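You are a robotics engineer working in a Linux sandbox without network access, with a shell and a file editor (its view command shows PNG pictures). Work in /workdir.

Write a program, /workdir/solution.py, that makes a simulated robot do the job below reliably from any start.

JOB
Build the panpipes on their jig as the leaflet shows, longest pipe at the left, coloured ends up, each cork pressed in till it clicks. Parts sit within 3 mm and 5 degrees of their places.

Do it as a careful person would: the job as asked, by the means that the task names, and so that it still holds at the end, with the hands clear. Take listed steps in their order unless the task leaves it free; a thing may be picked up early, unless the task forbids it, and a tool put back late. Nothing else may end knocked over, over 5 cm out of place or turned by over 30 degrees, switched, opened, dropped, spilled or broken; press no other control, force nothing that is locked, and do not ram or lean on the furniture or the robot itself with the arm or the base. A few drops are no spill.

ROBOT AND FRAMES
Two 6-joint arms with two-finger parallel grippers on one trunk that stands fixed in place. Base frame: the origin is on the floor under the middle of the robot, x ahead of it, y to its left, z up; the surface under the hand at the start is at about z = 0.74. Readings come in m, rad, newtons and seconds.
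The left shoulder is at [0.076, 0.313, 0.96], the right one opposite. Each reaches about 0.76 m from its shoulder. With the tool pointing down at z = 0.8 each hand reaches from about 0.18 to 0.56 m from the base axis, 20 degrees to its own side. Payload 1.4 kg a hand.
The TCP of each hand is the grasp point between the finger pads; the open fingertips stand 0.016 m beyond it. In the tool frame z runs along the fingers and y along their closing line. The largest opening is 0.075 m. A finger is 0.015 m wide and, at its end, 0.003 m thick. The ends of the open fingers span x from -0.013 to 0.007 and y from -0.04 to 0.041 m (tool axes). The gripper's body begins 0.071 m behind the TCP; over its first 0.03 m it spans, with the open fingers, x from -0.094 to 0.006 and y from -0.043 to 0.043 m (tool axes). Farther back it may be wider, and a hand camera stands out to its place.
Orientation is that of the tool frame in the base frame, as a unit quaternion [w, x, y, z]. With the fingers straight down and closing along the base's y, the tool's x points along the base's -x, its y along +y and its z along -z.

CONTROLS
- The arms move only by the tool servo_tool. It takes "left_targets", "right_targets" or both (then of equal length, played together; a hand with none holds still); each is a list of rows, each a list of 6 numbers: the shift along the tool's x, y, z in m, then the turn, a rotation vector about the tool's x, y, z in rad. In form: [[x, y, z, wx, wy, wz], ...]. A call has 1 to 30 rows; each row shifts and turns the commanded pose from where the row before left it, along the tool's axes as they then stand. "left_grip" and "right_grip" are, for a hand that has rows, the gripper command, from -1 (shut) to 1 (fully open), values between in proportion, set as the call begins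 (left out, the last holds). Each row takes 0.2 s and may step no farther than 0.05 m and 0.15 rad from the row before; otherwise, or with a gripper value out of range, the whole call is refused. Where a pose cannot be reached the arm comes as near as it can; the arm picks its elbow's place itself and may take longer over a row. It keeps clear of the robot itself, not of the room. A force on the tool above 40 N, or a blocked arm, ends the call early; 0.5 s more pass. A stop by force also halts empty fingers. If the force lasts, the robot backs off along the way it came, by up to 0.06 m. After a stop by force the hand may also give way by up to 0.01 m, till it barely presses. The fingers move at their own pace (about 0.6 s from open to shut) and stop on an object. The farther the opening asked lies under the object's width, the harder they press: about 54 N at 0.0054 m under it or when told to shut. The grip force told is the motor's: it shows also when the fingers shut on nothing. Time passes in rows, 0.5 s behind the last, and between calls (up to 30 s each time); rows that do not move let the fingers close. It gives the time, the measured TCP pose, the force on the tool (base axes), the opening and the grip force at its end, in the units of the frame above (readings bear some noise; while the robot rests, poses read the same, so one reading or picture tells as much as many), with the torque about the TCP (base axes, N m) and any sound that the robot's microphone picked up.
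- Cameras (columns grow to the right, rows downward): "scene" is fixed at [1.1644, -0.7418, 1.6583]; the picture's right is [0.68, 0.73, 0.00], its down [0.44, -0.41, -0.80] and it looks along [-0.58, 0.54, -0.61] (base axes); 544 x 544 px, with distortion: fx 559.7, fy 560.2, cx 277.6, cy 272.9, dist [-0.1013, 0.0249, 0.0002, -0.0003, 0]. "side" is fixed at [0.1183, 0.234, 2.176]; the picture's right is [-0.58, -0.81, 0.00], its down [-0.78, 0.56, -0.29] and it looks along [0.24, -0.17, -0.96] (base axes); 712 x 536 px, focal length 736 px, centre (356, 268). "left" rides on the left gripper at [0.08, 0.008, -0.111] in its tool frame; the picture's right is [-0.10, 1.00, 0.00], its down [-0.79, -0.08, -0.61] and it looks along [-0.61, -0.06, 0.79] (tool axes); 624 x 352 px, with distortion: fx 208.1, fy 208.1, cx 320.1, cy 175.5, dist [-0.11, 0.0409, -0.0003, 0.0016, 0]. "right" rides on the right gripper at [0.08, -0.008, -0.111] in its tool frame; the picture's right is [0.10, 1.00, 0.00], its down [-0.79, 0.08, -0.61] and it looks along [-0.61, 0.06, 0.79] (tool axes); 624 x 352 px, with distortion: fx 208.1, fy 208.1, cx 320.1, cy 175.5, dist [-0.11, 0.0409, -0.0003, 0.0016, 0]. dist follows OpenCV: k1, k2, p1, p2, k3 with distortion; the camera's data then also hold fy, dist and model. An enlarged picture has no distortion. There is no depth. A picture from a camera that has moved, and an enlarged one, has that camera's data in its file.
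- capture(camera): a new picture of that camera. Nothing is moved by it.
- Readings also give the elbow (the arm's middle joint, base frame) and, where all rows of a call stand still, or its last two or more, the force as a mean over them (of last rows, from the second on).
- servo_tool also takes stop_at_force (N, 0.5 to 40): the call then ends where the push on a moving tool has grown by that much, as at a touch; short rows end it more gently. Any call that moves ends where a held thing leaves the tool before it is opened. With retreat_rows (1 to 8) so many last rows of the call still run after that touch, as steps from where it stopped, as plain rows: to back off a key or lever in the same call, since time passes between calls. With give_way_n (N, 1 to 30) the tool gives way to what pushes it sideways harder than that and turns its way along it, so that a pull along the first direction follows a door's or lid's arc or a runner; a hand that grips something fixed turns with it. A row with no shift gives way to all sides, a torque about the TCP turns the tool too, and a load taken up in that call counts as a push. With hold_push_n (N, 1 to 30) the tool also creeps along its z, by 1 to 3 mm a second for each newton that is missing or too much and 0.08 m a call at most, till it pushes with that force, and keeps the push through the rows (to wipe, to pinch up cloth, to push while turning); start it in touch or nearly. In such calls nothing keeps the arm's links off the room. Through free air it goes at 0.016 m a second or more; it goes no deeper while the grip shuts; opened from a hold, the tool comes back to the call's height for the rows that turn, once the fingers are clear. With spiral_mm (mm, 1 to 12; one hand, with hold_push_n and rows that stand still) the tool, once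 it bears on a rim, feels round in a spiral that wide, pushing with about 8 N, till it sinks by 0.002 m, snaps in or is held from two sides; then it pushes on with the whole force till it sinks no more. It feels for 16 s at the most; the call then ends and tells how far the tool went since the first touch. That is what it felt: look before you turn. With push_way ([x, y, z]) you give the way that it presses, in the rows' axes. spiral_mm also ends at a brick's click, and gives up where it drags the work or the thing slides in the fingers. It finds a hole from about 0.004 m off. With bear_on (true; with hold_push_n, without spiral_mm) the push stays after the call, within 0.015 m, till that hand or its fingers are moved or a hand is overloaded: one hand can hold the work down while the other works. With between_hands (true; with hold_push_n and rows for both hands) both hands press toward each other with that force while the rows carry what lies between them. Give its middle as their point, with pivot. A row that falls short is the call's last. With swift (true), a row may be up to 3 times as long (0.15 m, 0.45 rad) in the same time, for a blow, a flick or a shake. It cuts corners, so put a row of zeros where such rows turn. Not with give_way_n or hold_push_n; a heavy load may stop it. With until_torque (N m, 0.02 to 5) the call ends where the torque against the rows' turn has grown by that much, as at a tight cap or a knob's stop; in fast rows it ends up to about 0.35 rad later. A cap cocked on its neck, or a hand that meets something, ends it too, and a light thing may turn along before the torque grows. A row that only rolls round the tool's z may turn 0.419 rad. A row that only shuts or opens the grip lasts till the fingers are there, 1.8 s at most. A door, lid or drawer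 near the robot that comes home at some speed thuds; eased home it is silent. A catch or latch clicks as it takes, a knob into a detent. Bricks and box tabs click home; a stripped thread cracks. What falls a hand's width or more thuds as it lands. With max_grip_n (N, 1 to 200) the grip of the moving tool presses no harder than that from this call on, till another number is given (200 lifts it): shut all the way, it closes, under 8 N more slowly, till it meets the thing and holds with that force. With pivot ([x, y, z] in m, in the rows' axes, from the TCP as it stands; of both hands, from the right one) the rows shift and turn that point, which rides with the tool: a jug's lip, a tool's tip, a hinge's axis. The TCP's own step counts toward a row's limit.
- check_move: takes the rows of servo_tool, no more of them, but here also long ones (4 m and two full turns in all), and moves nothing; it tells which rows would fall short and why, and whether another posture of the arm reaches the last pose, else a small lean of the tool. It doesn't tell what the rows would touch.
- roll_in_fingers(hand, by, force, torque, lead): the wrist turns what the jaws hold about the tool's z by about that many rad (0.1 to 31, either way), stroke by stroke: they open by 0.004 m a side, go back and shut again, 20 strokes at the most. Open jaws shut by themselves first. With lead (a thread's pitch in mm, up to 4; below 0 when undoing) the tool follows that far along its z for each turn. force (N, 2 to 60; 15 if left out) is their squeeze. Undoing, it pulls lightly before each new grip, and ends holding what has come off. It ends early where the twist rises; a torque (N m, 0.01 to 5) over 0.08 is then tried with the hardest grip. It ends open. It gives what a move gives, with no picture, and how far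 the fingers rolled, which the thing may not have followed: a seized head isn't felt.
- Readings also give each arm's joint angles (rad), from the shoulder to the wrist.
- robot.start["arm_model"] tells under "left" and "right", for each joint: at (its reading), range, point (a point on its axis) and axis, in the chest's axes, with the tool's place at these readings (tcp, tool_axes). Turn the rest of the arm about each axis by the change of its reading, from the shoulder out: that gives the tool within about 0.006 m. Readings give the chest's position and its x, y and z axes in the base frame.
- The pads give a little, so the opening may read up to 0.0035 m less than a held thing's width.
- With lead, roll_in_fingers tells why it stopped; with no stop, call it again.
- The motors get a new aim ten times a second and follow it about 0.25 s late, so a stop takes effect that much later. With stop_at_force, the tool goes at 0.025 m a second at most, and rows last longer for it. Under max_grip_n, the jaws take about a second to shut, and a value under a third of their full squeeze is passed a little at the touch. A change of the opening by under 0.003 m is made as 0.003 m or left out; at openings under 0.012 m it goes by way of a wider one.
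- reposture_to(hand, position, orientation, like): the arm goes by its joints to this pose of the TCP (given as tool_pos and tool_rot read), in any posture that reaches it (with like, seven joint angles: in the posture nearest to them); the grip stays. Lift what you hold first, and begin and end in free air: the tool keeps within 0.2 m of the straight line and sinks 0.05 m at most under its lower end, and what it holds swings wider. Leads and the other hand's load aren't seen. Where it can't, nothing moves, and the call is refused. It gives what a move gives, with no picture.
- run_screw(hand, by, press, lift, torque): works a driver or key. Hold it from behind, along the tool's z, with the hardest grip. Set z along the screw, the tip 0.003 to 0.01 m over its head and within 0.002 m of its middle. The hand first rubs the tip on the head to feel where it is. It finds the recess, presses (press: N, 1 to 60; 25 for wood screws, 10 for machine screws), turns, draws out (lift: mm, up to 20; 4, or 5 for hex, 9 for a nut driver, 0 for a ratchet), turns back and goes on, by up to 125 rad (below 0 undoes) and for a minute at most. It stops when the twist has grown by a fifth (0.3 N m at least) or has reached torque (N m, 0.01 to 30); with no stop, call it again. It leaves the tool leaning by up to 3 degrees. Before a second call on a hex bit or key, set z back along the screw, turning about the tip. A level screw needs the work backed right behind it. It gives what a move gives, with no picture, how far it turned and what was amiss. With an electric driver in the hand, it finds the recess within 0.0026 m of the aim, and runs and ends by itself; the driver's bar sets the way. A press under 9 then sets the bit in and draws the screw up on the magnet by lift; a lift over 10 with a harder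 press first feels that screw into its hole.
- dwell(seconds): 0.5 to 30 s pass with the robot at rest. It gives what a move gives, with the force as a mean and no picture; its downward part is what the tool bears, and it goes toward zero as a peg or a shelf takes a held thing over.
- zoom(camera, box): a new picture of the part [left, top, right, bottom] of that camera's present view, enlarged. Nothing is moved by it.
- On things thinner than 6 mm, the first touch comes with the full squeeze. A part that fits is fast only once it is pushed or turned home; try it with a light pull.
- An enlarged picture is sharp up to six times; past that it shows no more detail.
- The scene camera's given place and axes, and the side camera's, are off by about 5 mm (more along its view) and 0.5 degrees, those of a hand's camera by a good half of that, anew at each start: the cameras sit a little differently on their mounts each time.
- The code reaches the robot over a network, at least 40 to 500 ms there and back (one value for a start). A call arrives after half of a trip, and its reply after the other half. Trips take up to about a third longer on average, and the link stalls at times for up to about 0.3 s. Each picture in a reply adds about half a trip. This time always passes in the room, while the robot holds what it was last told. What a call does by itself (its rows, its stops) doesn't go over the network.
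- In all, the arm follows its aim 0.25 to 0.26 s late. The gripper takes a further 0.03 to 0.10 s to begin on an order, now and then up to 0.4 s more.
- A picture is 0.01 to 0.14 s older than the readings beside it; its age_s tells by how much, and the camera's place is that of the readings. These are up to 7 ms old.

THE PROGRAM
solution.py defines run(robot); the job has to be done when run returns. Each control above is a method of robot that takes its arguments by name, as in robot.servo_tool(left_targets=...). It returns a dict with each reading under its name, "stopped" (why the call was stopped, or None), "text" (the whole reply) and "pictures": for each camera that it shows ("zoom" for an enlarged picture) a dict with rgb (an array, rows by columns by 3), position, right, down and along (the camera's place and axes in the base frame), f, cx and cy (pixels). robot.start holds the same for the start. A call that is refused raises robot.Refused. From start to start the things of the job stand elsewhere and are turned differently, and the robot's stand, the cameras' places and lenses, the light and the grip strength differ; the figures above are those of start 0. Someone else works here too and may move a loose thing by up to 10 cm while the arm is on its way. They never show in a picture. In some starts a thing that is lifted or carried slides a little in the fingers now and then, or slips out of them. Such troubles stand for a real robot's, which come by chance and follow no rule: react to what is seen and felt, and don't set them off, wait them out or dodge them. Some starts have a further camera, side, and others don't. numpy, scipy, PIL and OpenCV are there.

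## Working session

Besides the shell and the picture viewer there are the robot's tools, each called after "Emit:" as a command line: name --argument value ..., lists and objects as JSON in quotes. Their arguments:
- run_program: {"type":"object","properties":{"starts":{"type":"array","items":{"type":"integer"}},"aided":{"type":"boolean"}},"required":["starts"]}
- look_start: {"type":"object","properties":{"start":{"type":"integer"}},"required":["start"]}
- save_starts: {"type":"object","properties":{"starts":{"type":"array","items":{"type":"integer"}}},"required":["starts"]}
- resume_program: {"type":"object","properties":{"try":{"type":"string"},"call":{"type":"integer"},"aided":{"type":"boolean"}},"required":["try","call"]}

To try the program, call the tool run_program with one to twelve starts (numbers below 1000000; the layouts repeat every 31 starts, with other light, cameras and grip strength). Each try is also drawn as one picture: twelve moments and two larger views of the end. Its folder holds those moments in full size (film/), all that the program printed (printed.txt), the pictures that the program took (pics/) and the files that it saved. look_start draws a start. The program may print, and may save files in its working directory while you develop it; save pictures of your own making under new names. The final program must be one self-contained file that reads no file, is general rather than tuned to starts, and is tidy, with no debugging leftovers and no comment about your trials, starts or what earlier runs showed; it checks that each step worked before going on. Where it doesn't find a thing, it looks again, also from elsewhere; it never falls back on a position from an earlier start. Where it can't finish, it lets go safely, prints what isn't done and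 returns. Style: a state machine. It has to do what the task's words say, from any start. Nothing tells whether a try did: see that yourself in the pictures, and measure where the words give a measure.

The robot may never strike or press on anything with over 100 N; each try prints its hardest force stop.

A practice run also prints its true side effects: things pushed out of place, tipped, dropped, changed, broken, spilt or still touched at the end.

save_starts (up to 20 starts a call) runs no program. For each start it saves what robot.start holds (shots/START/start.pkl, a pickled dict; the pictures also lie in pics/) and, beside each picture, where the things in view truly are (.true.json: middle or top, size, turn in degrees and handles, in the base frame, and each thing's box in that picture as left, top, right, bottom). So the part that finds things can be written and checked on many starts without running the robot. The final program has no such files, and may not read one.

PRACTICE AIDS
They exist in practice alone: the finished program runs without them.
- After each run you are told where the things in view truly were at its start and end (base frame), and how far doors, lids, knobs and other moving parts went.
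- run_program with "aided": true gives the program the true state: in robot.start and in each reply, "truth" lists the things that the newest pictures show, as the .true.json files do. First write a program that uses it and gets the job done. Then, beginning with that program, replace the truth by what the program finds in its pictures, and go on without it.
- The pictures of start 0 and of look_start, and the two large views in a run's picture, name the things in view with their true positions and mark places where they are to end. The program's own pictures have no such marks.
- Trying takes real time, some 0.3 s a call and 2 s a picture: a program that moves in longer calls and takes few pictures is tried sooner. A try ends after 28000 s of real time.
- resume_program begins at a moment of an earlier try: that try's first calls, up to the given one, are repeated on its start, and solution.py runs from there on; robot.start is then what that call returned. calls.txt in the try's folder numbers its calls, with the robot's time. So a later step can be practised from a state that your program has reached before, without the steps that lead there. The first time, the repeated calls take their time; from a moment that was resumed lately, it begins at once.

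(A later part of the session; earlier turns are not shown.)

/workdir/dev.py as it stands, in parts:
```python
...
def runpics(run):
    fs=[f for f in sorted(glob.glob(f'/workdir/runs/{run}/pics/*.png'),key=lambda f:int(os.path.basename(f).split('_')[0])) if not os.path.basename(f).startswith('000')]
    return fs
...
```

Emit:
run_program --starts '[201,202,203,204,205,206,207,208]'

```text
start 201: the program ran to its end; ended at 1513 s after 924 calls; force stops 0; side effects: none; picture: runs/046_start201/film.png
truly, at the start (base frame, m): plain band middle [0.549, -0.021, 0.748], turned -83.0 degrees; strap band middle [0.64, -0.22, 0.748], turned 92.0 degrees; cane pipe middle [0.615, 0.232, 0.838], turned -104.0 degrees; cane pipe middle [0.602, 0.182, 0.829], turned -104.0 degrees; cane pipe middle [0.628, 0.283, 0.821], turned -104.0 degrees; cane pipe middle [0.577, 0.295, 0.81], turned -104.0 degrees; cane pipe middle [0.552, 0.195, 0.804], turned -104.0 degrees; cane pipe middle [0.514, 0.258, 0.797], turned -104.0 degrees; cane pipe middle [0.502, 0.207, 0.792], turned -104.0 degrees; cane pipe middle [0.527, 0.308, 0.788], turned -104.0 degrees; tuning cork middle [0.403, -0.159, 0.749], turned -157.0 degrees; tuning cork middle [0.386, -0.281, 0.749], turned -68.0 degrees; tuning cork middle [0.379, -0.343, 0.749], turned -11.0 degrees; tuning cork middle [0.488, -0.181, 0.749], turned -159.0 degrees; tuning cork middle [0.506, -0.355, 0.749], turned 68.0 degrees; tuning cork middle [0.571, -0.193, 0.749], turned -112.0 degrees
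truly, at the end (base frame, m): plain band middle [0.46, -0.02, 0.778], turned -90.0 degrees; strap band middle [0.46, -0.02, 0.81], turned -90.0 degrees; cane pipe middle [0.46, 0.054, 0.846], turned 157.0 degrees; cane pipe middle [0.46, 0.032, 0.837], turned 169.0 degrees; cane pipe middle [0.46, 0.011, 0.829], turned 170.0 degrees; cane pipe middle [0.46, -0.01, 0.819], turned -89.0 degrees; cane pipe middle [0.46, -0.03, 0.812], turned -51.0 degrees; cane pipe middle [0.46, -0.051, 0.805], turned -60.0 degrees; cane pipe middle [0.46, -0.073, 0.801], turned -70.0 degrees; cane pipe middle [0.46, -0.093, 0.796], turned -71.0 degrees; tuning cork middle [0.46, -0.051, 0.852], turned -110.0 degrees; tuning cork middle [0.46, -0.03, 0.867], turned -65.0 degrees; tuning cork middle [0.46, -0.01, 0.879], turned -70.0 degrees; tuning cork middle [0.46, -0.093, 0.835], turned -79.0 degrees; tuning cork middle [0.46, 0.054, 0.934], turned -140.0 degrees; tuning cork middle [0.46, -0.073, 0.843], turned -130.0 degrees
The panpipes are built.

start 202: the program ran to its end; ended at 1686 s after 871 calls; force stops 0; side effects: none; picture: runs/046_start202/film.png
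truly, at the start (base frame, m): plain band middle [0.333, 0.018, 0.748], turned 47.0 degrees; strap band middle [0.6, 0.023, 0.748], turned -72.0 degrees; cane pipe middle [0.44, 0.27, 0.838], turned -87.0 degrees; cane pipe middle [0.443, 0.218, 0.829], turned -87.0 degrees; cane pipe middle [0.438, 0.322, 0.821], turned -87.0 degrees; cane pipe middle [0.386, 0.319, 0.81], turned -87.0 degrees; cane pipe middle [0.391, 0.215, 0.804], turned -87.0 degrees; cane pipe middle [0.337, 0.265, 0.797], turned -87.0 degrees; cane pipe middle [0.339, 0.213, 0.792], turned -87.0 degrees; cane pipe middle [0.334, 0.317, 0.788], turned -87.0 degrees; tuning cork middle [0.481, -0.185, 0.76], turned -78.0 degrees; tuning cork middle [0.359, -0.205, 0.749], turned 113.0 degrees; tuning cork middle [0.395, -0.263, 0.749], turned 94.0 degrees; tuning cork middle [0.527, -0.175, 0.76], turned -78.0 degrees; tuning cork middle [0.491, -0.325, 0.749], turned 1.0 degrees; tuning cork middle [0.573, -0.165, 0.76], turned -78.0 degrees
truly, at the end (base frame, m): plain band middle [0.46, 0.03, 0.778], turned -90.0 degrees; strap band middle [0.46, 0.03, 0.81], turned -90.0 degrees; cane pipe middle [0.46, 0.103, 0.846], turned -103.0 degrees; cane pipe middle [0.46, 0.083, 0.837], turned -177.0 degrees; cane pipe middle [0.46, 0.061, 0.829], turned -141.0 degrees; cane pipe middle [0.46, 0.041, 0.819], turned -90.0 degrees; cane pipe middle [0.46, 0.02, 0.812], turned 180.0 degrees; cane pipe middle [0.46, -0.001, 0.805], turned -56.0 degrees; cane pipe middle [0.46, -0.022, 0.801], turned -41.0 degrees; cane pipe middle [0.46, -0.043, 0.796], turned -70.0 degrees; tuning cork middle [0.46, 0.041, 0.879], turned -80.0 degrees; tuning cork middle [0.46, -0.022, 0.843], turned -115.0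 degrees; tuning cork middle [0.46, 0.103, 0.934], turned -110.0 degrees; tuning cork middle [0.46, -0.001, 0.852], turned 20.0 degrees; tuning cork middle [0.46, 0.061, 0.9], turned -69.0 degrees; tuning cork middle [0.46, 0.02, 0.867], turned 11.0 degrees
The panpipes are built.

start 203: the program ran to its end; ended at 1739 s after 939 calls; force stops 0; side effects: none; picture: runs/046_start203/film.png
truly, at the start (base frame, m): plain band middle [0.37, 0.124, 0.748], turned 86.0 degrees; strap band middle [0.633, 0.125, 0.748], turned -93.0 degrees; cane pipe middle [0.576, 0.334, 0.838], turned -105.0 degrees; cane pipe middle [0.563, 0.284, 0.829], turned -105.0 degrees; cane pipe middle [0.59, 0.385, 0.821], turned -105.0 degrees; cane pipe middle [0.539, 0.398, 0.81], turned -105.0 degrees; cane pipe middle [0.513, 0.297, 0.804], turned -105.0 degrees; cane pipe middle [0.476, 0.361, 0.797], turned -105.0 degrees; cane pipe middle [0.463, 0.311, 0.792], turned -105.0 degrees; cane pipe middle [0.489, 0.411, 0.788], turned -105.0 degrees; tuning cork middle [0.448, -0.1, 0.749], turned 39.0 degrees; tuning cork middle [0.429, -0.158, 0.749], turned 142.0 degrees; tuning cork middle [0.475, -0.283, 0.749], turned -20.0 degrees; tuning cork middle [0.528, -0.111, 0.76], turned -85.0 degrees; tuning cork middle [0.546, -0.278, 0.749], turned -29.0 degrees; tuning cork middle [0.569, -0.077, 0.749], turned 174.0 degrees
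truly, at the end (base frame, m): plain band middle [0.51, 0.08, 0.778], turned 90.0 degrees; strap band middle [0.51, 0.08, 0.81], turned -90.0 degrees; cane pipe middle [0.51, 0.153, 0.846], turned -130.0 degrees; cane pipe middle [0.51, 0.132, 0.837], turned -160.0 degrees; cane pipe middle [0.51, 0.111, 0.829], turned -140.0 degrees; cane pipe middle [0.51, 0.09, 0.819], turned -17.0 degrees; cane pipe middle [0.51, 0.07, 0.812], turned -85.0 degrees; cane pipe middle [0.51, 0.049, 0.805], turned 30.0 degrees; cane pipe middle [0.51, 0.027, 0.801], turned -88.0 degrees; cane pipe middle [0.51, 0.006, 0.797], turned 77.0 degrees; tuning cork middle [0.51, 0.07, 0.867], turned -80.0 degrees; tuning cork middle [0.51, 0.132, 0.916], turned -130.0 degrees; tuning cork middle [0.51, 0.09, 0.879], turned -80.0 degrees; tuning cork middle [0.51, 0.153, 0.934], turned -114.0 degrees; tuning cork middle [0.51, 0.111, 0.9], turned -108.0 degrees; tuning cork middle [0.51, 0.006, 0.835], turned -92.0 degrees
The panpipes are built.

start 204: the program ran to its end; ended at 1684 s after 1023 calls; force stops 0; side effects: none; picture: runs/046_start204/film.png
truly, at the start (base frame, m): plain band middle [0.677, 0.045, 0.748], turned 75.0 degrees; strap band middle [0.575, -0.008, 0.748], turned -76.0 degrees; cane pipe middle [0.534, 0.294, 0.838], turned -120.0 degrees; cane pipe middle [0.508, 0.249, 0.829], turned -120.0 degrees; cane pipe middle [0.56, 0.339, 0.821], turned -120.0 degrees; cane pipe middle [0.516, 0.365, 0.81], turned -120.0 degrees; cane pipe middle [0.463, 0.276, 0.804], turned -120.0 degrees; cane pipe middle [0.444, 0.347, 0.797], turned -120.0 degrees; cane pipe middle [0.418, 0.302, 0.792], turned -120.0 degrees; cane pipe middle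 [0.471, 0.392, 0.788], turned -120.0 degrees; tuning cork middle [0.482, -0.107, 0.749], turned 12.0 degrees; tuning cork middle [0.434, -0.215, 0.76], turned -90.0 degrees; tuning cork middle [0.428, -0.312, 0.749], turned 171.0 degrees; tuning cork middle [0.481, -0.168, 0.76], turned -90.0 degrees; tuning cork middle [0.481, -0.262, 0.76], turned -90.0 degrees; tuning cork middle [0.598, -0.155, 0.749], turned -174.0 degrees
truly, at the end (base frame, m): plain band middle [0.46, 0.029, 0.778], turned 90.0 degrees; strap band middle [0.461, 0.03, 0.81], turned -90.0 degrees; cane pipe middle [0.46, 0.103, 0.846], turned -160.0 degrees; cane pipe middle [0.46, 0.082, 0.837], turned -170.0 degrees; cane pipe middle [0.46, 0.061, 0.829], turned -170.0 degrees; cane pipe middle [0.46, 0.04, 0.819], turned -121.0 degrees; cane pipe middle [0.46, 0.019, 0.812], turned -89.0 degrees; cane pipe middle [0.46, -0.002, 0.805], turned -141.0 degrees; cane pipe middle [0.46, -0.023, 0.801], turned -90.0 degrees; cane pipe middle [0.46, -0.044, 0.796], turned -85.0 degrees; tuning cork middle [0.46, 0.082, 0.916], turned 167.0 degrees; tuning cork middle [0.46, 0.061, 0.9], turned 20.0 degrees; tuning cork middle [0.46, 0.019, 0.867], turned -100.0 degrees; tuning cork middle [0.46, 0.04, 0.879], turned 0.0 degrees; tuning cork middle [0.46, 0.103, 0.934], turned -111.0 degrees; tuning cork middle [0.46, -0.023, 0.843], turned -81.0 degrees
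The panpipes are built.

start 205: the program ran to its end; ended at 1485 s after 928 calls; force stops 0; side effects: none; picture: runs/046_start205/film.png
truly, at the start (base frame, m): plain band middle [0.569, 0.024, 0.748], turned -95.0 degrees; strap band middle [0.651, -0.016, 0.748], turned -108.0 degrees; cane pipe middle [0.472, 0.356, 0.838], turned -89.0 degrees; cane pipe middle [0.474, 0.304, 0.829], turned -89.0 degrees; cane pipe middle [0.471, 0.408, 0.821], turned -89.0 degrees; cane pipe middle [0.419, 0.407, 0.81], turned -89.0 degrees; cane pipe middle [0.422, 0.303, 0.804], turned -89.0 degrees; cane pipe middle [0.368, 0.354, 0.797], turned -89.0 degrees; cane pipe middle [0.37, 0.302, 0.792], turned -89.0 degrees; cane pipe middle [0.367, 0.406, 0.788], turned -89.0 degrees; tuning cork middle [0.388, -0.026, 0.749], turned 10.0 degrees; tuning cork middle [0.457, -0.218, 0.76], turned -73.0 degrees; tuning cork middle [0.382, -0.199, 0.749], turned -25.0 degrees; tuning cork middle [0.51, -0.062, 0.749], turned -156.0 degrees; tuning cork middle [0.515, -0.249, 0.76], turned -73.0 degrees; tuning cork middle [0.533, -0.146, 0.76], turned -73.0 degrees
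truly, at the end (base frame, m): plain band middle [0.46, 0.08, 0.778], turned -90.0 degrees; strap band middle [0.46, 0.079, 0.81], turned -90.0 degrees; cane pipe middle [0.461, 0.153, 0.846], turned -169.0 degrees; cane pipe middle [0.46, 0.132, 0.837], turned 113.0 degrees; cane pipe middle [0.46, 0.111, 0.829], turned -160.0 degrees; cane pipe middle [0.46, 0.091, 0.819], turned -79.0 degrees; cane pipe middle [0.46, 0.069, 0.812], turned 180.0 degrees; cane pipe middle [0.46, 0.048, 0.805], turned 160.0 degrees; cane pipe middle [0.46, 0.028, 0.801], turned -61.0 degrees; cane pipe middle [0.46, 0.006, 0.796], turned 150.0 degrees; tuning cork middle [0.46, 0.111, 0.9], turned -70.0 degrees; tuning cork middle [0.46, 0.091, 0.879], turned 50.0 degrees; tuning cork middle [0.461, 0.153, 0.934], turned 90.0 degrees; tuning cork middle [0.46, 0.006, 0.835], turned -61.0 degrees; tuning cork middle [0.46, 0.132, 0.916], turned -10.0 degrees; tuning cork middle [0.46, 0.028, 0.843], turned -90.0 degrees
The panpipes are built.

start 206: the program ran to its end; ended at 1519 s after 958 calls; force stops 0; side effects: none; picture: runs/046_start206/film.png
truly, at the start (base frame, m): plain band middle [0.255, 0.195, 0.748], turned -107.0 degrees; strap band middle [0.322, -0.047, 0.748], turned -107.0 degrees; cane pipe middle [0.599, 0.317, 0.838], turned -86.0 degrees; cane pipe middle [0.602, 0.265, 0.829], turned -86.0 degrees; cane pipe middle [0.595, 0.369, 0.821], turned -86.0 degrees; cane pipe middle [0.543, 0.365, 0.81], turned -86.0 degrees; cane pipe middle [0.55, 0.261, 0.804], turned -86.0 degrees; cane pipe middle [0.495, 0.31, 0.797], turned -86.0 degrees; cane pipe middle [0.498, 0.258, 0.792], turned -86.0 degrees; cane pipe middle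 [0.491, 0.362, 0.788], turned -86.0 degrees; tuning cork middle [0.414, -0.068, 0.749], turned 161.0 degrees; tuning cork middle [0.443, -0.21, 0.76], turned -90.0 degrees; tuning cork middle [0.391, -0.232, 0.749], turned -63.0 degrees; tuning cork middle [0.478, -0.108, 0.749], turned 11.0 degrees; tuning cork middle [0.481, -0.289, 0.749], turned 103.0 degrees; tuning cork middle [0.529, -0.083, 0.749], turned 125.0 degrees
truly, at the end (base frame, m): plain band middle [0.46, 0.03, 0.778], turned -90.0 degrees; strap band middle [0.46, 0.029, 0.81], turned -90.0 degrees; cane pipe middle [0.46, 0.104, 0.846], turned 179.0 degrees; cane pipe middle [0.46, 0.082, 0.837], turned -180.0 degrees; cane pipe middle [0.46, 0.062, 0.829], turned 170.0 degrees; cane pipe middle [0.46, 0.041, 0.819], turned -130.0 degrees; cane pipe middle [0.46, 0.02, 0.812], turned 180.0 degrees; cane pipe middle [0.46, -0.001, 0.805], turned -56.0 degrees; cane pipe middle [0.46, -0.023, 0.801], turned -60.0 degrees; cane pipe middle [0.46, -0.043, 0.796], turned -59.0 degrees; tuning cork middle [0.46, -0.023, 0.843], turned -59.0 degrees; tuning cork middle [0.459, 0.062, 0.9], turned -90.0 degrees; tuning cork middle [0.46, 0.104, 0.934], turned 91.0 degrees; tuning cork middle [0.46, -0.043, 0.835], turned -14.0 degrees; tuning cork middle [0.46, 0.082, 0.916], turned -80.0 degrees; tuning cork middle [0.46, 0.02, 0.867], turned -81.0 degrees
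The panpipes are built.

start 207: the program ran to its end; ended at 1790 s after 858 calls; force stops 0; side effects: none; picture: runs/046_start207/film.png
truly, at the start (base frame, m): plain band middle [0.602, 0.051, 0.748], turned -180.0 degrees; strap band middle [0.4, 0.137, 0.748], turned -94.0 degrees; cane pipe middle [0.571, 0.323, 0.838], turned -95.0 degrees; cane pipe middle [0.567, 0.272, 0.829], turned -95.0 degrees; cane pipe middle [0.576, 0.375, 0.821], turned -95.0 degrees; cane pipe middle [0.524, 0.38, 0.81], turned -95.0 degrees; cane pipe middle [0.515, 0.276, 0.804], turned -95.0 degrees; cane pipe middle [0.468, 0.333, 0.797], turned -95.0 degrees; cane pipe middle [0.463, 0.281, 0.792], turned -95.0 degrees; cane pipe middle [0.473, 0.385, 0.788], turned -95.0 degrees; tuning cork middle [0.393, -0.138, 0.749], turned 33.0 degrees; tuning cork middle [0.401, -0.184, 0.749], turned 79.0 degrees; tuning cork middle [0.383, -0.239, 0.749], turned 141.0 degrees; tuning cork middle [0.471, -0.085, 0.749], turned -117.0 degrees; tuning cork middle [0.467, -0.28, 0.749], turned 102.0 degrees; tuning cork middle [0.567, -0.109, 0.749], turned 77.0 degrees
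truly, at the end (base frame, m): plain band middle [0.46, 0.08, 0.778], turned 90.0 degrees; strap band middle [0.461, 0.08, 0.81], turned -90.0 degrees; cane pipe middle [0.46, 0.153, 0.846], turned 178.0 degrees; cane pipe middle [0.46, 0.132, 0.837], turned -170.0 degrees; cane pipe middle [0.46, 0.111, 0.829], turned -180.0 degrees; cane pipe middle [0.46, 0.091, 0.819], turned -90.0 degrees; cane pipe middle [0.46, 0.07, 0.812], turned -180.0 degrees; cane pipe middle [0.46, 0.049, 0.805], turned 160.0 degrees; cane pipe middle [0.46, 0.028, 0.801], turned -70.0 degrees; cane pipe middle [0.46, 0.007, 0.796], turned 140.0 degrees; tuning cork middle [0.46, 0.091, 0.879], turned -71.0 degrees; tuning cork middle [0.46, 0.111, 0.9], turned -97.0 degrees; tuning cork middle [0.46, 0.132, 0.916], turned -88.0 degrees; tuning cork middle [0.46, 0.028, 0.843], turned -132.0 degrees; tuning cork middle [0.46, 0.153, 0.934], turned -89.0 degrees; tuning cork middle [0.46, 0.007, 0.835], turned -79.0 degrees
The panpipes are built.

start 208: the program ran to its end; ended at 1970 s after 997 calls; force stops 0; side effects: none; picture: runs/046_start208/film.png
truly, at the start (base frame, m): plain band middle [0.623, -0.002, 0.748], turned 73.0 degrees; strap band middle [0.393, -0.022, 0.748], turned -115.0 degrees; cane pipe middle [0.466, 0.294, 0.838], turned -95.0 degrees; cane pipe middle [0.461, 0.242, 0.829], turned -95.0 degrees; cane pipe middle [0.47, 0.346, 0.821], turned -95.0 degrees; cane pipe middle [0.418, 0.35, 0.81], turned -95.0 degrees; cane pipe middle [0.409, 0.247, 0.804], turned -95.0 degrees; cane pipe middle [0.362, 0.303, 0.797], turned -95.0 degrees; cane pipe middle [0.357, 0.251, 0.792], turned -95.0 degrees; cane pipe middle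 [0.367, 0.355, 0.788], turned -95.0 degrees; tuning cork middle [0.446, -0.174, 0.749], turned 173.0 degrees; tuning cork middle [0.493, -0.21, 0.76], turned -90.0 degrees; tuning cork middle [0.397, -0.268, 0.749], turned 118.0 degrees; tuning cork middle [0.528, -0.127, 0.749], turned 114.0 degrees; tuning cork middle [0.54, -0.257, 0.76], turned -90.0 degrees; tuning cork middle [0.627, -0.179, 0.749], turned 175.0 degrees
truly, at the end (base frame, m): plain band middle [0.51, 0.03, 0.778], turned 90.0 degrees; strap band middle [0.51, 0.03, 0.81], turned -90.0 degrees; cane pipe middle [0.51, 0.104, 0.846], turned -112.0 degrees; cane pipe middle [0.51, 0.082, 0.837], turned -160.0 degrees; cane pipe middle [0.51, 0.061, 0.829], turned -150.0 degrees; cane pipe middle [0.51, 0.04, 0.819], turned -90.0 degrees; cane pipe middle [0.51, 0.019, 0.812], turned -78.0 degrees; cane pipe middle [0.51, -0.002, 0.805], turned -89.0 degrees; cane pipe middle [0.51, -0.023, 0.801], turned -49.0 degrees; cane pipe middle [0.51, -0.043, 0.796], turned -78.0 degrees; tuning cork middle [0.51, 0.019, 0.867], turned -120.0 degrees; tuning cork middle [0.509, 0.082, 0.916], turned -40.0 degrees; tuning cork middle [0.51, 0.104, 0.934], turned -121.0 degrees; tuning cork middle [0.51, -0.043, 0.835], turned -112.0 degrees; tuning cork middle [0.51, 0.061, 0.9], turned -19.0 degrees; tuning cork middle [0.51, -0.002, 0.852], turned -92.0 degrees
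The panpipes are built.
```

```bash
cd /workdir && ls runs/046_start201 runs/046_start201/film | head -40; tail -3 runs/046_start201/calls.txt | cut -c1-250; for s in 201 202 203 204 205 206 207 208; do echo -n "$s clicks: $(grep -c -i click runs/046_start$s/calls.txt) thuds: $(grep -c -i thud runs/046_start$s/calls.txt) | "; cat runs/046_start$s/printed.txt; done; df -h /workdir | tail -1
```

```text
runs/046_start201:
calls.txt
film
film.png
pics
printed.txt
solution.py

runs/046_start201/film:
00_0s.png
01_56s.png
02_94s.png
03_154s.png
04_226s.png
05_360s.png
06_496s.png
07_731s.png
08_854s.png
09_1053s.png
10_1233s.png
11_1513s.png
922 1506.3 s servo_tool
923 1506.5 s zoom
924 1512.5 s servo_tool
201 clicks: 0 thuds: 0 | The panpipes are built.
202 clicks: 0 thuds: 0 | The panpipes are built.
203 clicks: 0 thuds: 0 | The panpipes are built.
204 clicks: 0 thuds: 0 | The panpipes are built.
205 clicks: 0 thuds: 0 | The panpipes are built.
206 clicks: 0 thuds: 0 | The panpipes are built.
207 clicks: 0 thuds: 0 | The panpipes are built.
208 clicks: 0 thuds: 0 | The panpipes are built.
/dev/vda        252G   13G   69G  16% /
```

View /workdir/runs/046_start204/film.png

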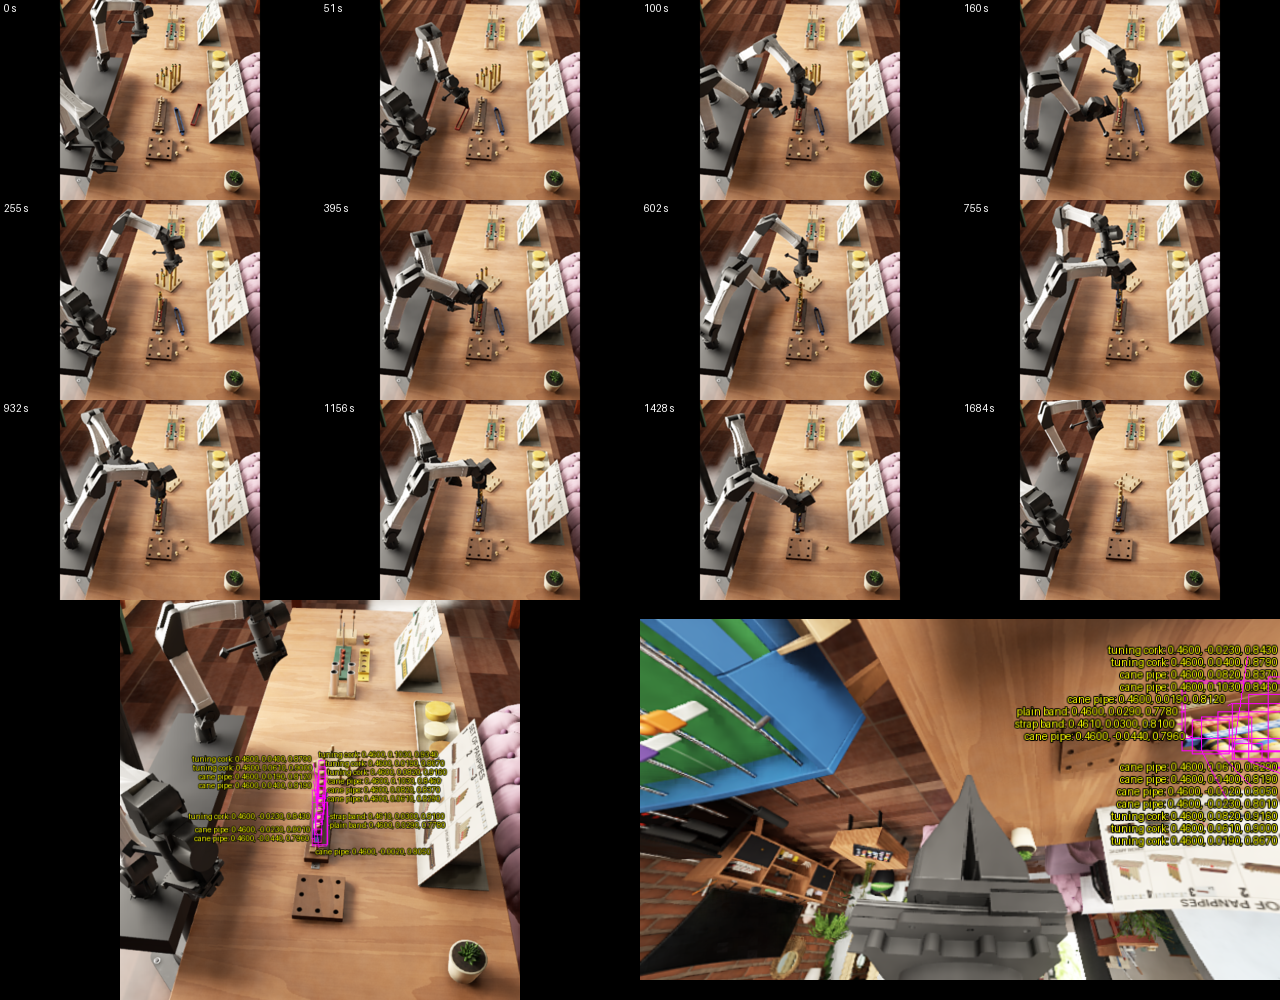

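```bash
cd /workdir && ls runs/046_start201/pics | tail -6; ls runs/046_start201/pics | wc -l; cat > endsheet.py <<'E'
import sys,glob,cv2,numpy as np,json
batch=sys.argv[1]; tiles=[]
for d in sorted(glob.glob(f'runs/{batch}_start*')):
    calls=[l.split() for l in open(d+'/calls.txt') if l.split() and l.split()[0].isdigit()]
    pics=sorted(glob.glob(d+'/pics/*.png')+glob.glob(d+'/pics/*.jpg'),key=lambda p:int(p.split('/')[-1].split('_')[0]))
    row=[]
    for p in pics[-int(sys.argv[2]):]:
        im=cv2.imread(p); s=min(400/im.shape[1],330/im.shape[0]); im=cv2.resize(im,None,fx=s,fy=s,interpolation=cv2.INTER_AREA)
        t=np.zeros((330,400,3),np.uint8); t[:im.shape[0],:im.shape[1]]=im[:330,:400]
        cv2.putText(t,d.split('start')[1]+' '+p.split('/')[-1][:4],(4,18),0,0.6,(0,255,255),2); row.append(t)
    tiles+=row
while len(tiles)%4: tiles.append(np.zeros_like(tiles[0]))
cv2.imwrite(f'v/end_{batch}.png',np.vstack([np.hstack(tiles[i:i+4]) for i in range(0,len(tiles),4)]))
E
python3 endsheet.py 046 2
```

```text
971_zoom.json
971_zoom.png
982_zoom.json
982_zoom.png
985_zoom.json
985_zoom.png
568
```

Emit:
run_program --starts '[209,210,211,212,213,214,215,216]'

```text
start 209: the program ran to its end; ended at 1569 s after 899 calls; force stops 0; side effects: none; picture: runs/047_start209/film.png
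truly, at the start (base frame, m): plain band middle [0.702, 0.351, 0.748], turned 64.0 degrees; strap band middle [0.59, 0.04, 0.748], turned -92.0 degrees; cane pipe middle [0.565, 0.284, 0.838], turned -87.0 degrees; cane pipe middle [0.569, 0.233, 0.829], turned -87.0 degrees; cane pipe middle [0.562, 0.336, 0.821], turned -87.0 degrees; cane pipe middle [0.51, 0.333, 0.81], turned -87.0 degrees; cane pipe middle [0.517, 0.229, 0.804], turned -87.0 degrees; cane pipe middle [0.462, 0.278, 0.797], turned -87.0 degrees; cane pipe middle [0.465, 0.226, 0.792], turned -87.0 degrees; cane pipe middle [0.458, 0.33, 0.788], turned -87.0 degrees; tuning cork middle [0.449, -0.128, 0.749], turned -21.0 degrees; tuning cork middle [0.422, -0.189, 0.749], turned 9.0 degrees; tuning cork middle [0.429, -0.23, 0.749], turned 170.0 degrees; tuning cork middle [0.54, -0.163, 0.76], turned -90.0 degrees; tuning cork middle [0.559, -0.291, 0.749], turned 32.0 degrees; tuning cork middle [0.619, -0.115, 0.749], turned -160.0 degrees
truly, at the end (base frame, m): plain band middle [0.51, 0.03, 0.778], turned 90.0 degrees; strap band middle [0.51, 0.03, 0.81], turned -90.0 degrees; cane pipe middle [0.51, 0.103, 0.846], turned -110.0 degrees; cane pipe middle [0.51, 0.082, 0.837], turned 180.0 degrees; cane pipe middle [0.51, 0.061, 0.829], turned -140.0 degrees; cane pipe middle [0.51, 0.04, 0.819], turned -90.0 degrees; cane pipe middle [0.51, 0.019, 0.812], turned -60.0 degrees; cane pipe middle [0.51, -0.002, 0.805], turned -70.0 degrees; cane pipe middle [0.51, -0.023, 0.801], turned -34.0 degrees; cane pipe middle [0.51, -0.044, 0.796], turned -84.0 degrees; tuning cork middle [0.509, 0.103, 0.934], turned 90.0 degrees; tuning cork middle [0.51, 0.061, 0.9], turned -80.0 degrees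; tuning cork middle [0.51, -0.002, 0.852], turned -130.0 degrees; tuning cork middle [0.51, 0.04, 0.879], turned 19.0 degrees; tuning cork middle [0.51, 0.019, 0.867], turned -77.0 degrees; tuning cork middle [0.51, -0.023, 0.843], turned -66.0 degrees
The panpipes are built.

start 210: the program ran to its end; ended at 1415 s after 864 calls; force stops 0; side effects: none; picture: runs/047_start210/film.png
truly, at the start (base frame, m): plain band middle [0.545, 0.064, 0.748], turned -90.0 degrees; strap band middle [0.617, 0.047, 0.748], turned 81.0 degrees; cane pipe middle [0.548, 0.327, 0.838], turned -82.0 degrees; cane pipe middle [0.555, 0.276, 0.829], turned -82.0 degrees; cane pipe middle [0.54, 0.379, 0.821], turned -82.0 degrees; cane pipe middle [0.489, 0.371, 0.81], turned -82.0 degrees; cane pipe middle [0.503, 0.268, 0.804], turned -82.0 degrees; cane pipe middle [0.445, 0.313, 0.797], turned -82.0 degrees; cane pipe middle [0.452, 0.261, 0.792], turned -82.0 degrees; cane pipe middle [0.437, 0.364, 0.788], turned -82.0 degrees; tuning cork middle [0.378, -0.121, 0.749], turned 45.0 degrees; tuning cork middle [0.384, -0.168, 0.749], turned -49.0 degrees; tuning cork middle [0.432, -0.281, 0.749], turned -116.0 degrees; tuning cork middle [0.484, -0.136, 0.76], turned -88.0 degrees; tuning cork middle [0.47, -0.304, 0.749], turned -122.0 degrees; tuning cork middle [0.52, -0.106, 0.749], turned 91.0 degrees
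truly, at the end (base frame, m): plain band middle [0.46, 0.08, 0.778], turned -90.0 degrees; strap band middle [0.46, 0.08, 0.81], turned 90.0 degrees; cane pipe middle [0.46, 0.153, 0.846], turned -170.0 degrees; cane pipe middle [0.46, 0.132, 0.837], turned 180.0 degrees; cane pipe middle [0.46, 0.111, 0.829], turned -180.0 degrees; cane pipe middle [0.46, 0.09, 0.819], turned -88.0 degrees; cane pipe middle [0.46, 0.069, 0.812], turned 169.0 degrees; cane pipe middle [0.46, 0.048, 0.805], turned 150.0 degrees; cane pipe middle [0.46, 0.027, 0.801], turned 159.0 degrees; cane pipe middle [0.46, 0.006, 0.796], turned 150.0 degrees; tuning cork middle [0.46, 0.111, 0.9], turned -68.0 degrees; tuning cork middle [0.46, 0.153, 0.934], turned 90.0 degrees; tuning cork middle [0.46, 0.027, 0.843], turned -79.0 degrees; tuning cork middle [0.46, 0.09, 0.879], turned -99.0 degrees; tuning cork middle [0.46, 0.069, 0.867], turned -100.0 degrees; tuning cork middle [0.46, 0.006, 0.835], turned -59.0 degrees
The panpipes are built.

start 211: the program ran to its end; ended at 1646 s after 847 calls; force stops 0; side effects: none; picture: runs/047_start211/film.png
truly, at the start (base frame, m): plain band middle [0.545, -0.038, 0.748], turned -88.0 degrees; strap band middle [0.645, -0.031, 0.748], turned 101.0 degrees; cane pipe middle [0.554, 0.26, 0.838], turned -80.0 degrees; cane pipe middle [0.563, 0.209, 0.829], turned -80.0 degrees; cane pipe middle [0.545, 0.311, 0.821], turned -80.0 degrees; cane pipe middle [0.494, 0.302, 0.81], turned -80.0 degrees; cane pipe middle [0.512, 0.2, 0.804], turned -80.0 degrees; cane pipe middle [0.452, 0.242, 0.797], turned -80.0 degrees; cane pipe middle [0.461, 0.191, 0.792], turned -80.0 degrees; cane pipe middle [0.443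, 0.293, 0.788], turned -80.0 degrees; tuning cork middle [0.406, -0.19, 0.749], turned 91.0 degrees; tuning cork middle [0.386, -0.282, 0.749], turned -89.0 degrees; tuning cork middle [0.422, -0.333, 0.749], turned -79.0 degrees; tuning cork middle [0.482, -0.161, 0.749], turned 87.0 degrees; tuning cork middle [0.49, -0.307, 0.76], turned -90.0 degrees; tuning cork middle [0.584, -0.244, 0.749], turned -89.0 degrees
truly, at the end (base frame, m): plain band middle [0.46, -0.02, 0.778], turned -90.0 degrees; strap band middle [0.46, -0.021, 0.81], turned 90.0 degrees; cane pipe middle [0.46, 0.053, 0.846], turned -138.0 degrees; cane pipe middle [0.46, 0.032, 0.837], turned -139.0 degrees; cane pipe middle [0.46, 0.011, 0.829], turned -161.0 degrees; cane pipe middle [0.46, -0.01, 0.819], turned -90.0 degrees; cane pipe middle [0.46, -0.031, 0.812], turned -49.0 degrees; cane pipe middle [0.46, -0.052, 0.805], turned -46.0 degrees; cane pipe middle [0.46, -0.073, 0.801], turned -45.0 degrees; cane pipe middle [0.46, -0.094, 0.796], turned -45.0 degrees; tuning cork middle [0.46, -0.031, 0.867], turned -91.0 degrees; tuning cork middle [0.46, -0.01, 0.879], turned -109.0 degrees; tuning cork middle [0.46, 0.053, 0.934], turned -81.0 degrees; tuning cork middle [0.46, -0.094, 0.835], turned -91.0 degrees; tuning cork middle [0.461, 0.032, 0.916], turned -90.0 degrees; tuning cork middle [0.46, -0.052, 0.852], turned -59.0 degrees
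The panpipes are built.

start 212: the program ran to its end; ended at 1682 s after 823 calls; force stops 0; side effects: none; picture: runs/047_start212/film.png
truly, at the start (base frame, m): plain band middle [0.36, 0.169, 0.748], turned -100.0 degrees; strap band middle [0.55, 0.141, 0.748], turned 92.0 degrees; cane pipe middle [0.408, 0.415, 0.838], turned -83.0 degrees; cane pipe middle [0.415, 0.363, 0.829], turned -83.0 degrees; cane pipe middle [0.402, 0.467, 0.821], turned -83.0 degrees; cane pipe middle [0.35, 0.46, 0.81], turned -83.0 degrees; cane pipe middle [0.363, 0.357, 0.804], turned -83.0 degrees; cane pipe middle [0.305, 0.402, 0.797], turned -83.0 degrees; cane pipe middle [0.311, 0.351, 0.792], turned -83.0 degrees; cane pipe middle [0.299, 0.454, 0.788], turned -83.0 degrees; tuning cork middle [0.378, -0.009, 0.749], turned -103.0 degrees; tuning cork middle [0.387, -0.102, 0.749], turned 42.0 degrees; tuning cork middle [0.443, -0.157, 0.76], turned -90.0 degrees; tuning cork middle [0.49, -0.063, 0.76], turned -90.0 degrees; tuning cork middle [0.506, -0.19, 0.749], turned -58.0 degrees; tuning cork middle [0.589, -0.012, 0.749], turned 98.0 degrees
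truly, at the end (base frame, m): plain band middle [0.46, 0.13, 0.778], turned -90.0 degrees; strap band middle [0.46, 0.13, 0.81], turned 90.0 degrees; cane pipe middle [0.46, 0.203, 0.846], turned -160.0 degrees; cane pipe middle [0.46, 0.182, 0.837], turned 123.0 degrees; cane pipe middle [0.46, 0.161, 0.829], turned -150.0 degrees; cane pipe middle [0.46, 0.14, 0.819], turned 71.0 degrees; cane pipe middle [0.46, 0.119, 0.812], turned 180.0 degrees; cane pipe middle [0.46, 0.098, 0.805], turned 150.0 degrees; cane pipe middle [0.46, 0.077, 0.801], turned 150.0 degrees; cane pipe middle [0.46, 0.056, 0.796], turned 158.0 degrees; tuning cork middle [0.46, 0.119, 0.867], turned -120.0 degrees; tuning cork middle [0.46, 0.14, 0.879], turned -70.0 degrees; tuning cork middle [0.46, 0.203, 0.934], turned -100.0 degrees; tuning cork middle [0.46, 0.182, 0.916], turned -140.0 degrees; tuning cork middle [0.46, 0.098, 0.852], turned -104.0 degrees; tuning cork middle [0.46, 0.077, 0.843], turned -82.0 degrees
The panpipes are built.

start 213: the program ran to its end; ended at 1484 s after 907 calls; force stops 0; side effects: none; picture: runs/047_start213/film.png
truly, at the start (base frame, m): plain band middle [0.319, 0.11, 0.748], turned 60.0 degrees; strap band middle [0.611, 0.102, 0.748], turned -103.0 degrees; cane pipe middle [0.543, 0.331, 0.838], turned -91.0 degrees; cane pipe middle [0.543, 0.279, 0.829], turned -91.0 degrees; cane pipe middle [0.544, 0.383, 0.821], turned -91.0 degrees; cane pipe middle [0.492, 0.383, 0.81], turned -91.0 degrees; cane pipe middle [0.491, 0.279, 0.804], turned -91.0 degrees; cane pipe middle [0.439, 0.332, 0.797], turned -91.0 degrees; cane pipe middle [0.439, 0.28, 0.792], turned -91.0 degrees; cane pipe middle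 [0.44, 0.384, 0.788], turned -91.0 degrees; tuning cork middle [0.446, -0.082, 0.749], turned -17.0 degrees; tuning cork middle [0.385, -0.176, 0.749], turned 28.0 degrees; tuning cork middle [0.443, -0.246, 0.749], turned 4.0 degrees; tuning cork middle [0.51, -0.075, 0.749], turned 61.0 degrees; tuning cork middle [0.482, -0.269, 0.749], turned -115.0 degrees; tuning cork middle [0.559, -0.075, 0.749], turned -175.0 degrees
truly, at the end (base frame, m): plain band middle [0.46, 0.08, 0.778], turned -90.0 degrees; strap band middle [0.461, 0.08, 0.81], turned -90.0 degrees; cane pipe middle [0.46, 0.153, 0.846], turned -160.0 degrees; cane pipe middle [0.46, 0.132, 0.837], turned -170.0 degrees; cane pipe middle [0.46, 0.112, 0.829], turned -180.0 degrees; cane pipe middle [0.46, 0.09, 0.819], turned -123.0 degrees; cane pipe middle [0.46, 0.07, 0.812], turned 180.0 degrees; cane pipe middle [0.46, 0.048, 0.805], turned 140.0 degrees; cane pipe middle [0.46, 0.028, 0.801], turned -50.0 degrees; cane pipe middle [0.46, 0.007, 0.796], turned 150.0 degrees; tuning cork middle [0.46, 0.007, 0.835], turned -61.0 degrees; tuning cork middle [0.46, 0.112, 0.9], turned -69.0 degrees; tuning cork middle [0.461, 0.132, 0.916], turned -70.0 degrees; tuning cork middle [0.46, 0.028, 0.843], turned -84.0 degrees; tuning cork middle [0.46, 0.09, 0.879], turned -109.0 degrees; tuning cork middle [0.46, 0.048, 0.852], turned -90.0 degrees
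The panpipes are built.

start 214: the program ran to its end; ended at 1764 s after 1075 calls; force stops 0; side effects: none; picture: runs/047_start214/film.png
truly, at the start (base frame, m): plain band middle [0.37, 0.01, 0.748], turned -104.0 degrees; strap band middle [0.677, 0.152, 0.748], turned -117.0 degrees; cane pipe middle [0.502, 0.331, 0.838], turned -56.0 degrees; cane pipe middle [0.531, 0.287, 0.829], turned -56.0 degrees; cane pipe middle [0.473, 0.374, 0.821], turned -56.0 degrees; cane pipe middle [0.43, 0.345, 0.81], turned -56.0 degrees; cane pipe middle [0.488, 0.258, 0.804], turned -56.0 degrees; cane pipe middle [0.416, 0.273, 0.797], turned -56.0 degrees; cane pipe middle [0.444, 0.23, 0.792], turned -56.0 degrees; cane pipe middle [0.387, 0.316, 0.788], turned -56.0 degrees; tuning cork middle [0.463, -0.084, 0.749], turned -102.0 degrees; tuning cork middle [0.493, -0.21, 0.76], turned -90.0 degrees; tuning cork middle [0.459, -0.26, 0.749], turned -178.0 degrees; tuning cork middle [0.577, -0.131, 0.749], turned 50.0 degrees; tuning cork middle [0.54, -0.257, 0.76], turned -90.0 degrees; tuning cork middle [0.636, -0.111, 0.749], turned 25.0 degrees
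truly, at the end (base frame, m): plain band middle [0.51, 0.03, 0.778], turned -90.0 degrees; strap band middle [0.51, 0.03, 0.81], turned -90.0 degrees; cane pipe middle [0.51, 0.103, 0.846], turned -66.0 degrees; cane pipe middle [0.51, 0.082, 0.837], turned -164.0 degrees; cane pipe middle [0.51, 0.061, 0.829], turned -150.0 degrees; cane pipe middle [0.51, 0.04, 0.819], turned -90.0 degrees; cane pipe middle [0.51, 0.02, 0.813], turned -42.0 degrees; cane pipe middle [0.51, -0.001, 0.805], turned -41.0 degrees; cane pipe middle [0.51, -0.022, 0.801], turned -40.0 degrees; cane pipe middle [0.51, -0.043, 0.796], turned -30.0 degrees; tuning cork middle [0.51, -0.001, 0.852], turned -130.0 degrees; tuning cork middle [0.51, 0.103, 0.934], turned -50.0 degrees; tuning cork middle [0.51, 0.02, 0.867], turned -110.0 degrees; tuning cork middle [0.51, -0.043, 0.835], turned -86.0 degrees; tuning cork middle [0.51, 0.082, 0.916], turned -19.0 degrees; tuning cork middle [0.51, 0.04, 0.879], turned -96.0 degrees
The panpipes are built.

start 215: the program ran to its end; ended at 1940 s after 957 calls; force stops 0; side effects: none; picture: runs/047_start215/film.png
truly, at the start (base frame, m): plain band middle [0.529, -0.029, 0.748], turned -93.0 degrees; strap band middle [0.62, 0.008, 0.748], turned -101.0 degrees; cane pipe middle [0.629, 0.266, 0.838], turned -74.0 degrees; cane pipe middle [0.643, 0.216, 0.829], turned -74.0 degrees; cane pipe middle [0.615, 0.316, 0.821], turned -74.0 degrees; cane pipe middle [0.565, 0.302, 0.81], turned -74.0 degrees; cane pipe middle [0.593, 0.202, 0.804], turned -74.0 degrees; cane pipe middle [0.529, 0.238, 0.797], turned -74.0 degrees; cane pipe middle [0.543, 0.188, 0.792], turned -74.0 degrees; cane pipe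 middle [0.515, 0.288, 0.788], turned -74.0 degrees; tuning cork middle [0.443, -0.155, 0.75], turned 145.0 degrees; tuning cork middle [0.404, -0.249, 0.749], turned -153.0 degrees; tuning cork middle [0.443, -0.307, 0.76], turned -90.0 degrees; tuning cork middle [0.49, -0.213, 0.76], turned -90.0 degrees; tuning cork middle [0.476, -0.347, 0.749], turned 21.0 degrees; tuning cork middle [0.575, -0.193, 0.749], turned 161.0 degrees
truly, at the end (base frame, m): plain band middle [0.46, -0.021, 0.778], turned -90.0 degrees; strap band middle [0.46, -0.021, 0.81], turned -90.0 degrees; cane pipe middle [0.46, 0.053, 0.846], turned 169.0 degrees; cane pipe middle [0.46, 0.032, 0.837], turned 169.0 degrees; cane pipe middle [0.46, 0.011, 0.829], turned -110.0 degrees; cane pipe middle [0.46, -0.009, 0.819], turned -90.0 degrees; cane pipe middle [0.46, -0.031, 0.812], turned -44.0 degrees; cane pipe middle [0.46, -0.052, 0.805], turned -39.0 degrees; cane pipe middle [0.46, -0.073, 0.801], turned -20.0 degrees; cane pipe middle [0.46, -0.094, 0.796], turned -52.0 degrees; tuning cork middle [0.46, -0.094, 0.835], turned -92.0 degrees; tuning cork middle [0.46, -0.073, 0.843], turned -59.0 degrees; tuning cork middle [0.46, 0.032, 0.916], turned -60.0 degrees; tuning cork middle [0.46, 0.011, 0.9], turned -50.0 degrees; tuning cork middle [0.46, 0.053, 0.934], turned -69.0 degrees; tuning cork middle [0.46, -0.009, 0.879], turned -111.0 degrees
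The panpipes are built.

start 216: the program ran to its end; ended at 1606 s after 881 calls; force stops 0; side effects: none; picture: runs/047_start216/film.png
truly, at the start (base frame, m): plain band middle [0.25, 0.292, 0.748], turned -98.0 degrees; strap band middle [0.566, 0.141, 0.748], turned 61.0 degrees; cane pipe middle [0.567, 0.347, 0.838], turned -104.0 degrees; cane pipe middle [0.554, 0.296, 0.829], turned -104.0 degrees; cane pipe middle [0.579, 0.397, 0.821], turned -104.0 degrees; cane pipe middle [0.529, 0.41, 0.81], turned -104.0 degrees; cane pipe middle [0.504, 0.309, 0.804], turned -104.0 degrees; cane pipe middle [0.466, 0.372, 0.797], turned -104.0 degrees; cane pipe middle [0.453, 0.321, 0.792], turned -104.0 degrees; cane pipe middle [0.478, 0.422, 0.788], turned -104.0 degrees; tuning cork middle [0.438, -0.107, 0.76], turned -99.0 degrees; tuning cork middle [0.431, -0.154, 0.76], turned -99.0 degrees; tuning cork middle [0.424, -0.2, 0.76], turned -99.0 degrees; tuning cork middle [0.484, -0.115, 0.76], turned -99.0 degrees; tuning cork middle [0.469, -0.289, 0.749], turned 122.0 degrees; tuning cork middle [0.591, -0.119, 0.749], turned 129.0 degrees
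truly, at the end (base frame, m): plain band middle [0.46, 0.08, 0.778], turned -90.0 degrees; strap band middle [0.46, 0.079, 0.81], turned 90.0 degrees; cane pipe middle [0.46, 0.153, 0.846], turned -169.0 degrees; cane pipe middle [0.46, 0.132, 0.837], turned -160.0 degrees; cane pipe middle [0.46, 0.111, 0.829], turned -180.0 degrees; cane pipe middle [0.46, 0.09, 0.819], turned -91.0 degrees; cane pipe middle [0.46, 0.069, 0.812], turned 180.0 degrees; cane pipe middle [0.46, 0.048, 0.805], turned 83.0 degrees; cane pipe middle [0.46, 0.027, 0.801], turned -101.0 degrees; cane pipe middle [0.46, 0.006, 0.796], turned -161.0 degrees; tuning cork middle [0.46, 0.09, 0.879], turned 20.0 degrees; tuning cork middle [0.46, 0.153, 0.934], turned -91.0 degrees; tuning cork middle [0.46, 0.132, 0.916], turned -110.0 degrees; tuning cork middle [0.46, 0.069, 0.867], turned 0.0 degrees; tuning cork middle [0.46, 0.027, 0.843], turned -100.0 degrees; tuning cork middle [0.46, 0.006, 0.835], turned -70.0 degrees
The panpipes are built.
```

```bash
cd /workdir && python3 endsheet.py 047 2 && cmp solution.py runs/047_start216/solution.py && cmp solution.py runs/046_start201/solution.py && echo same
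```

```text
same
```

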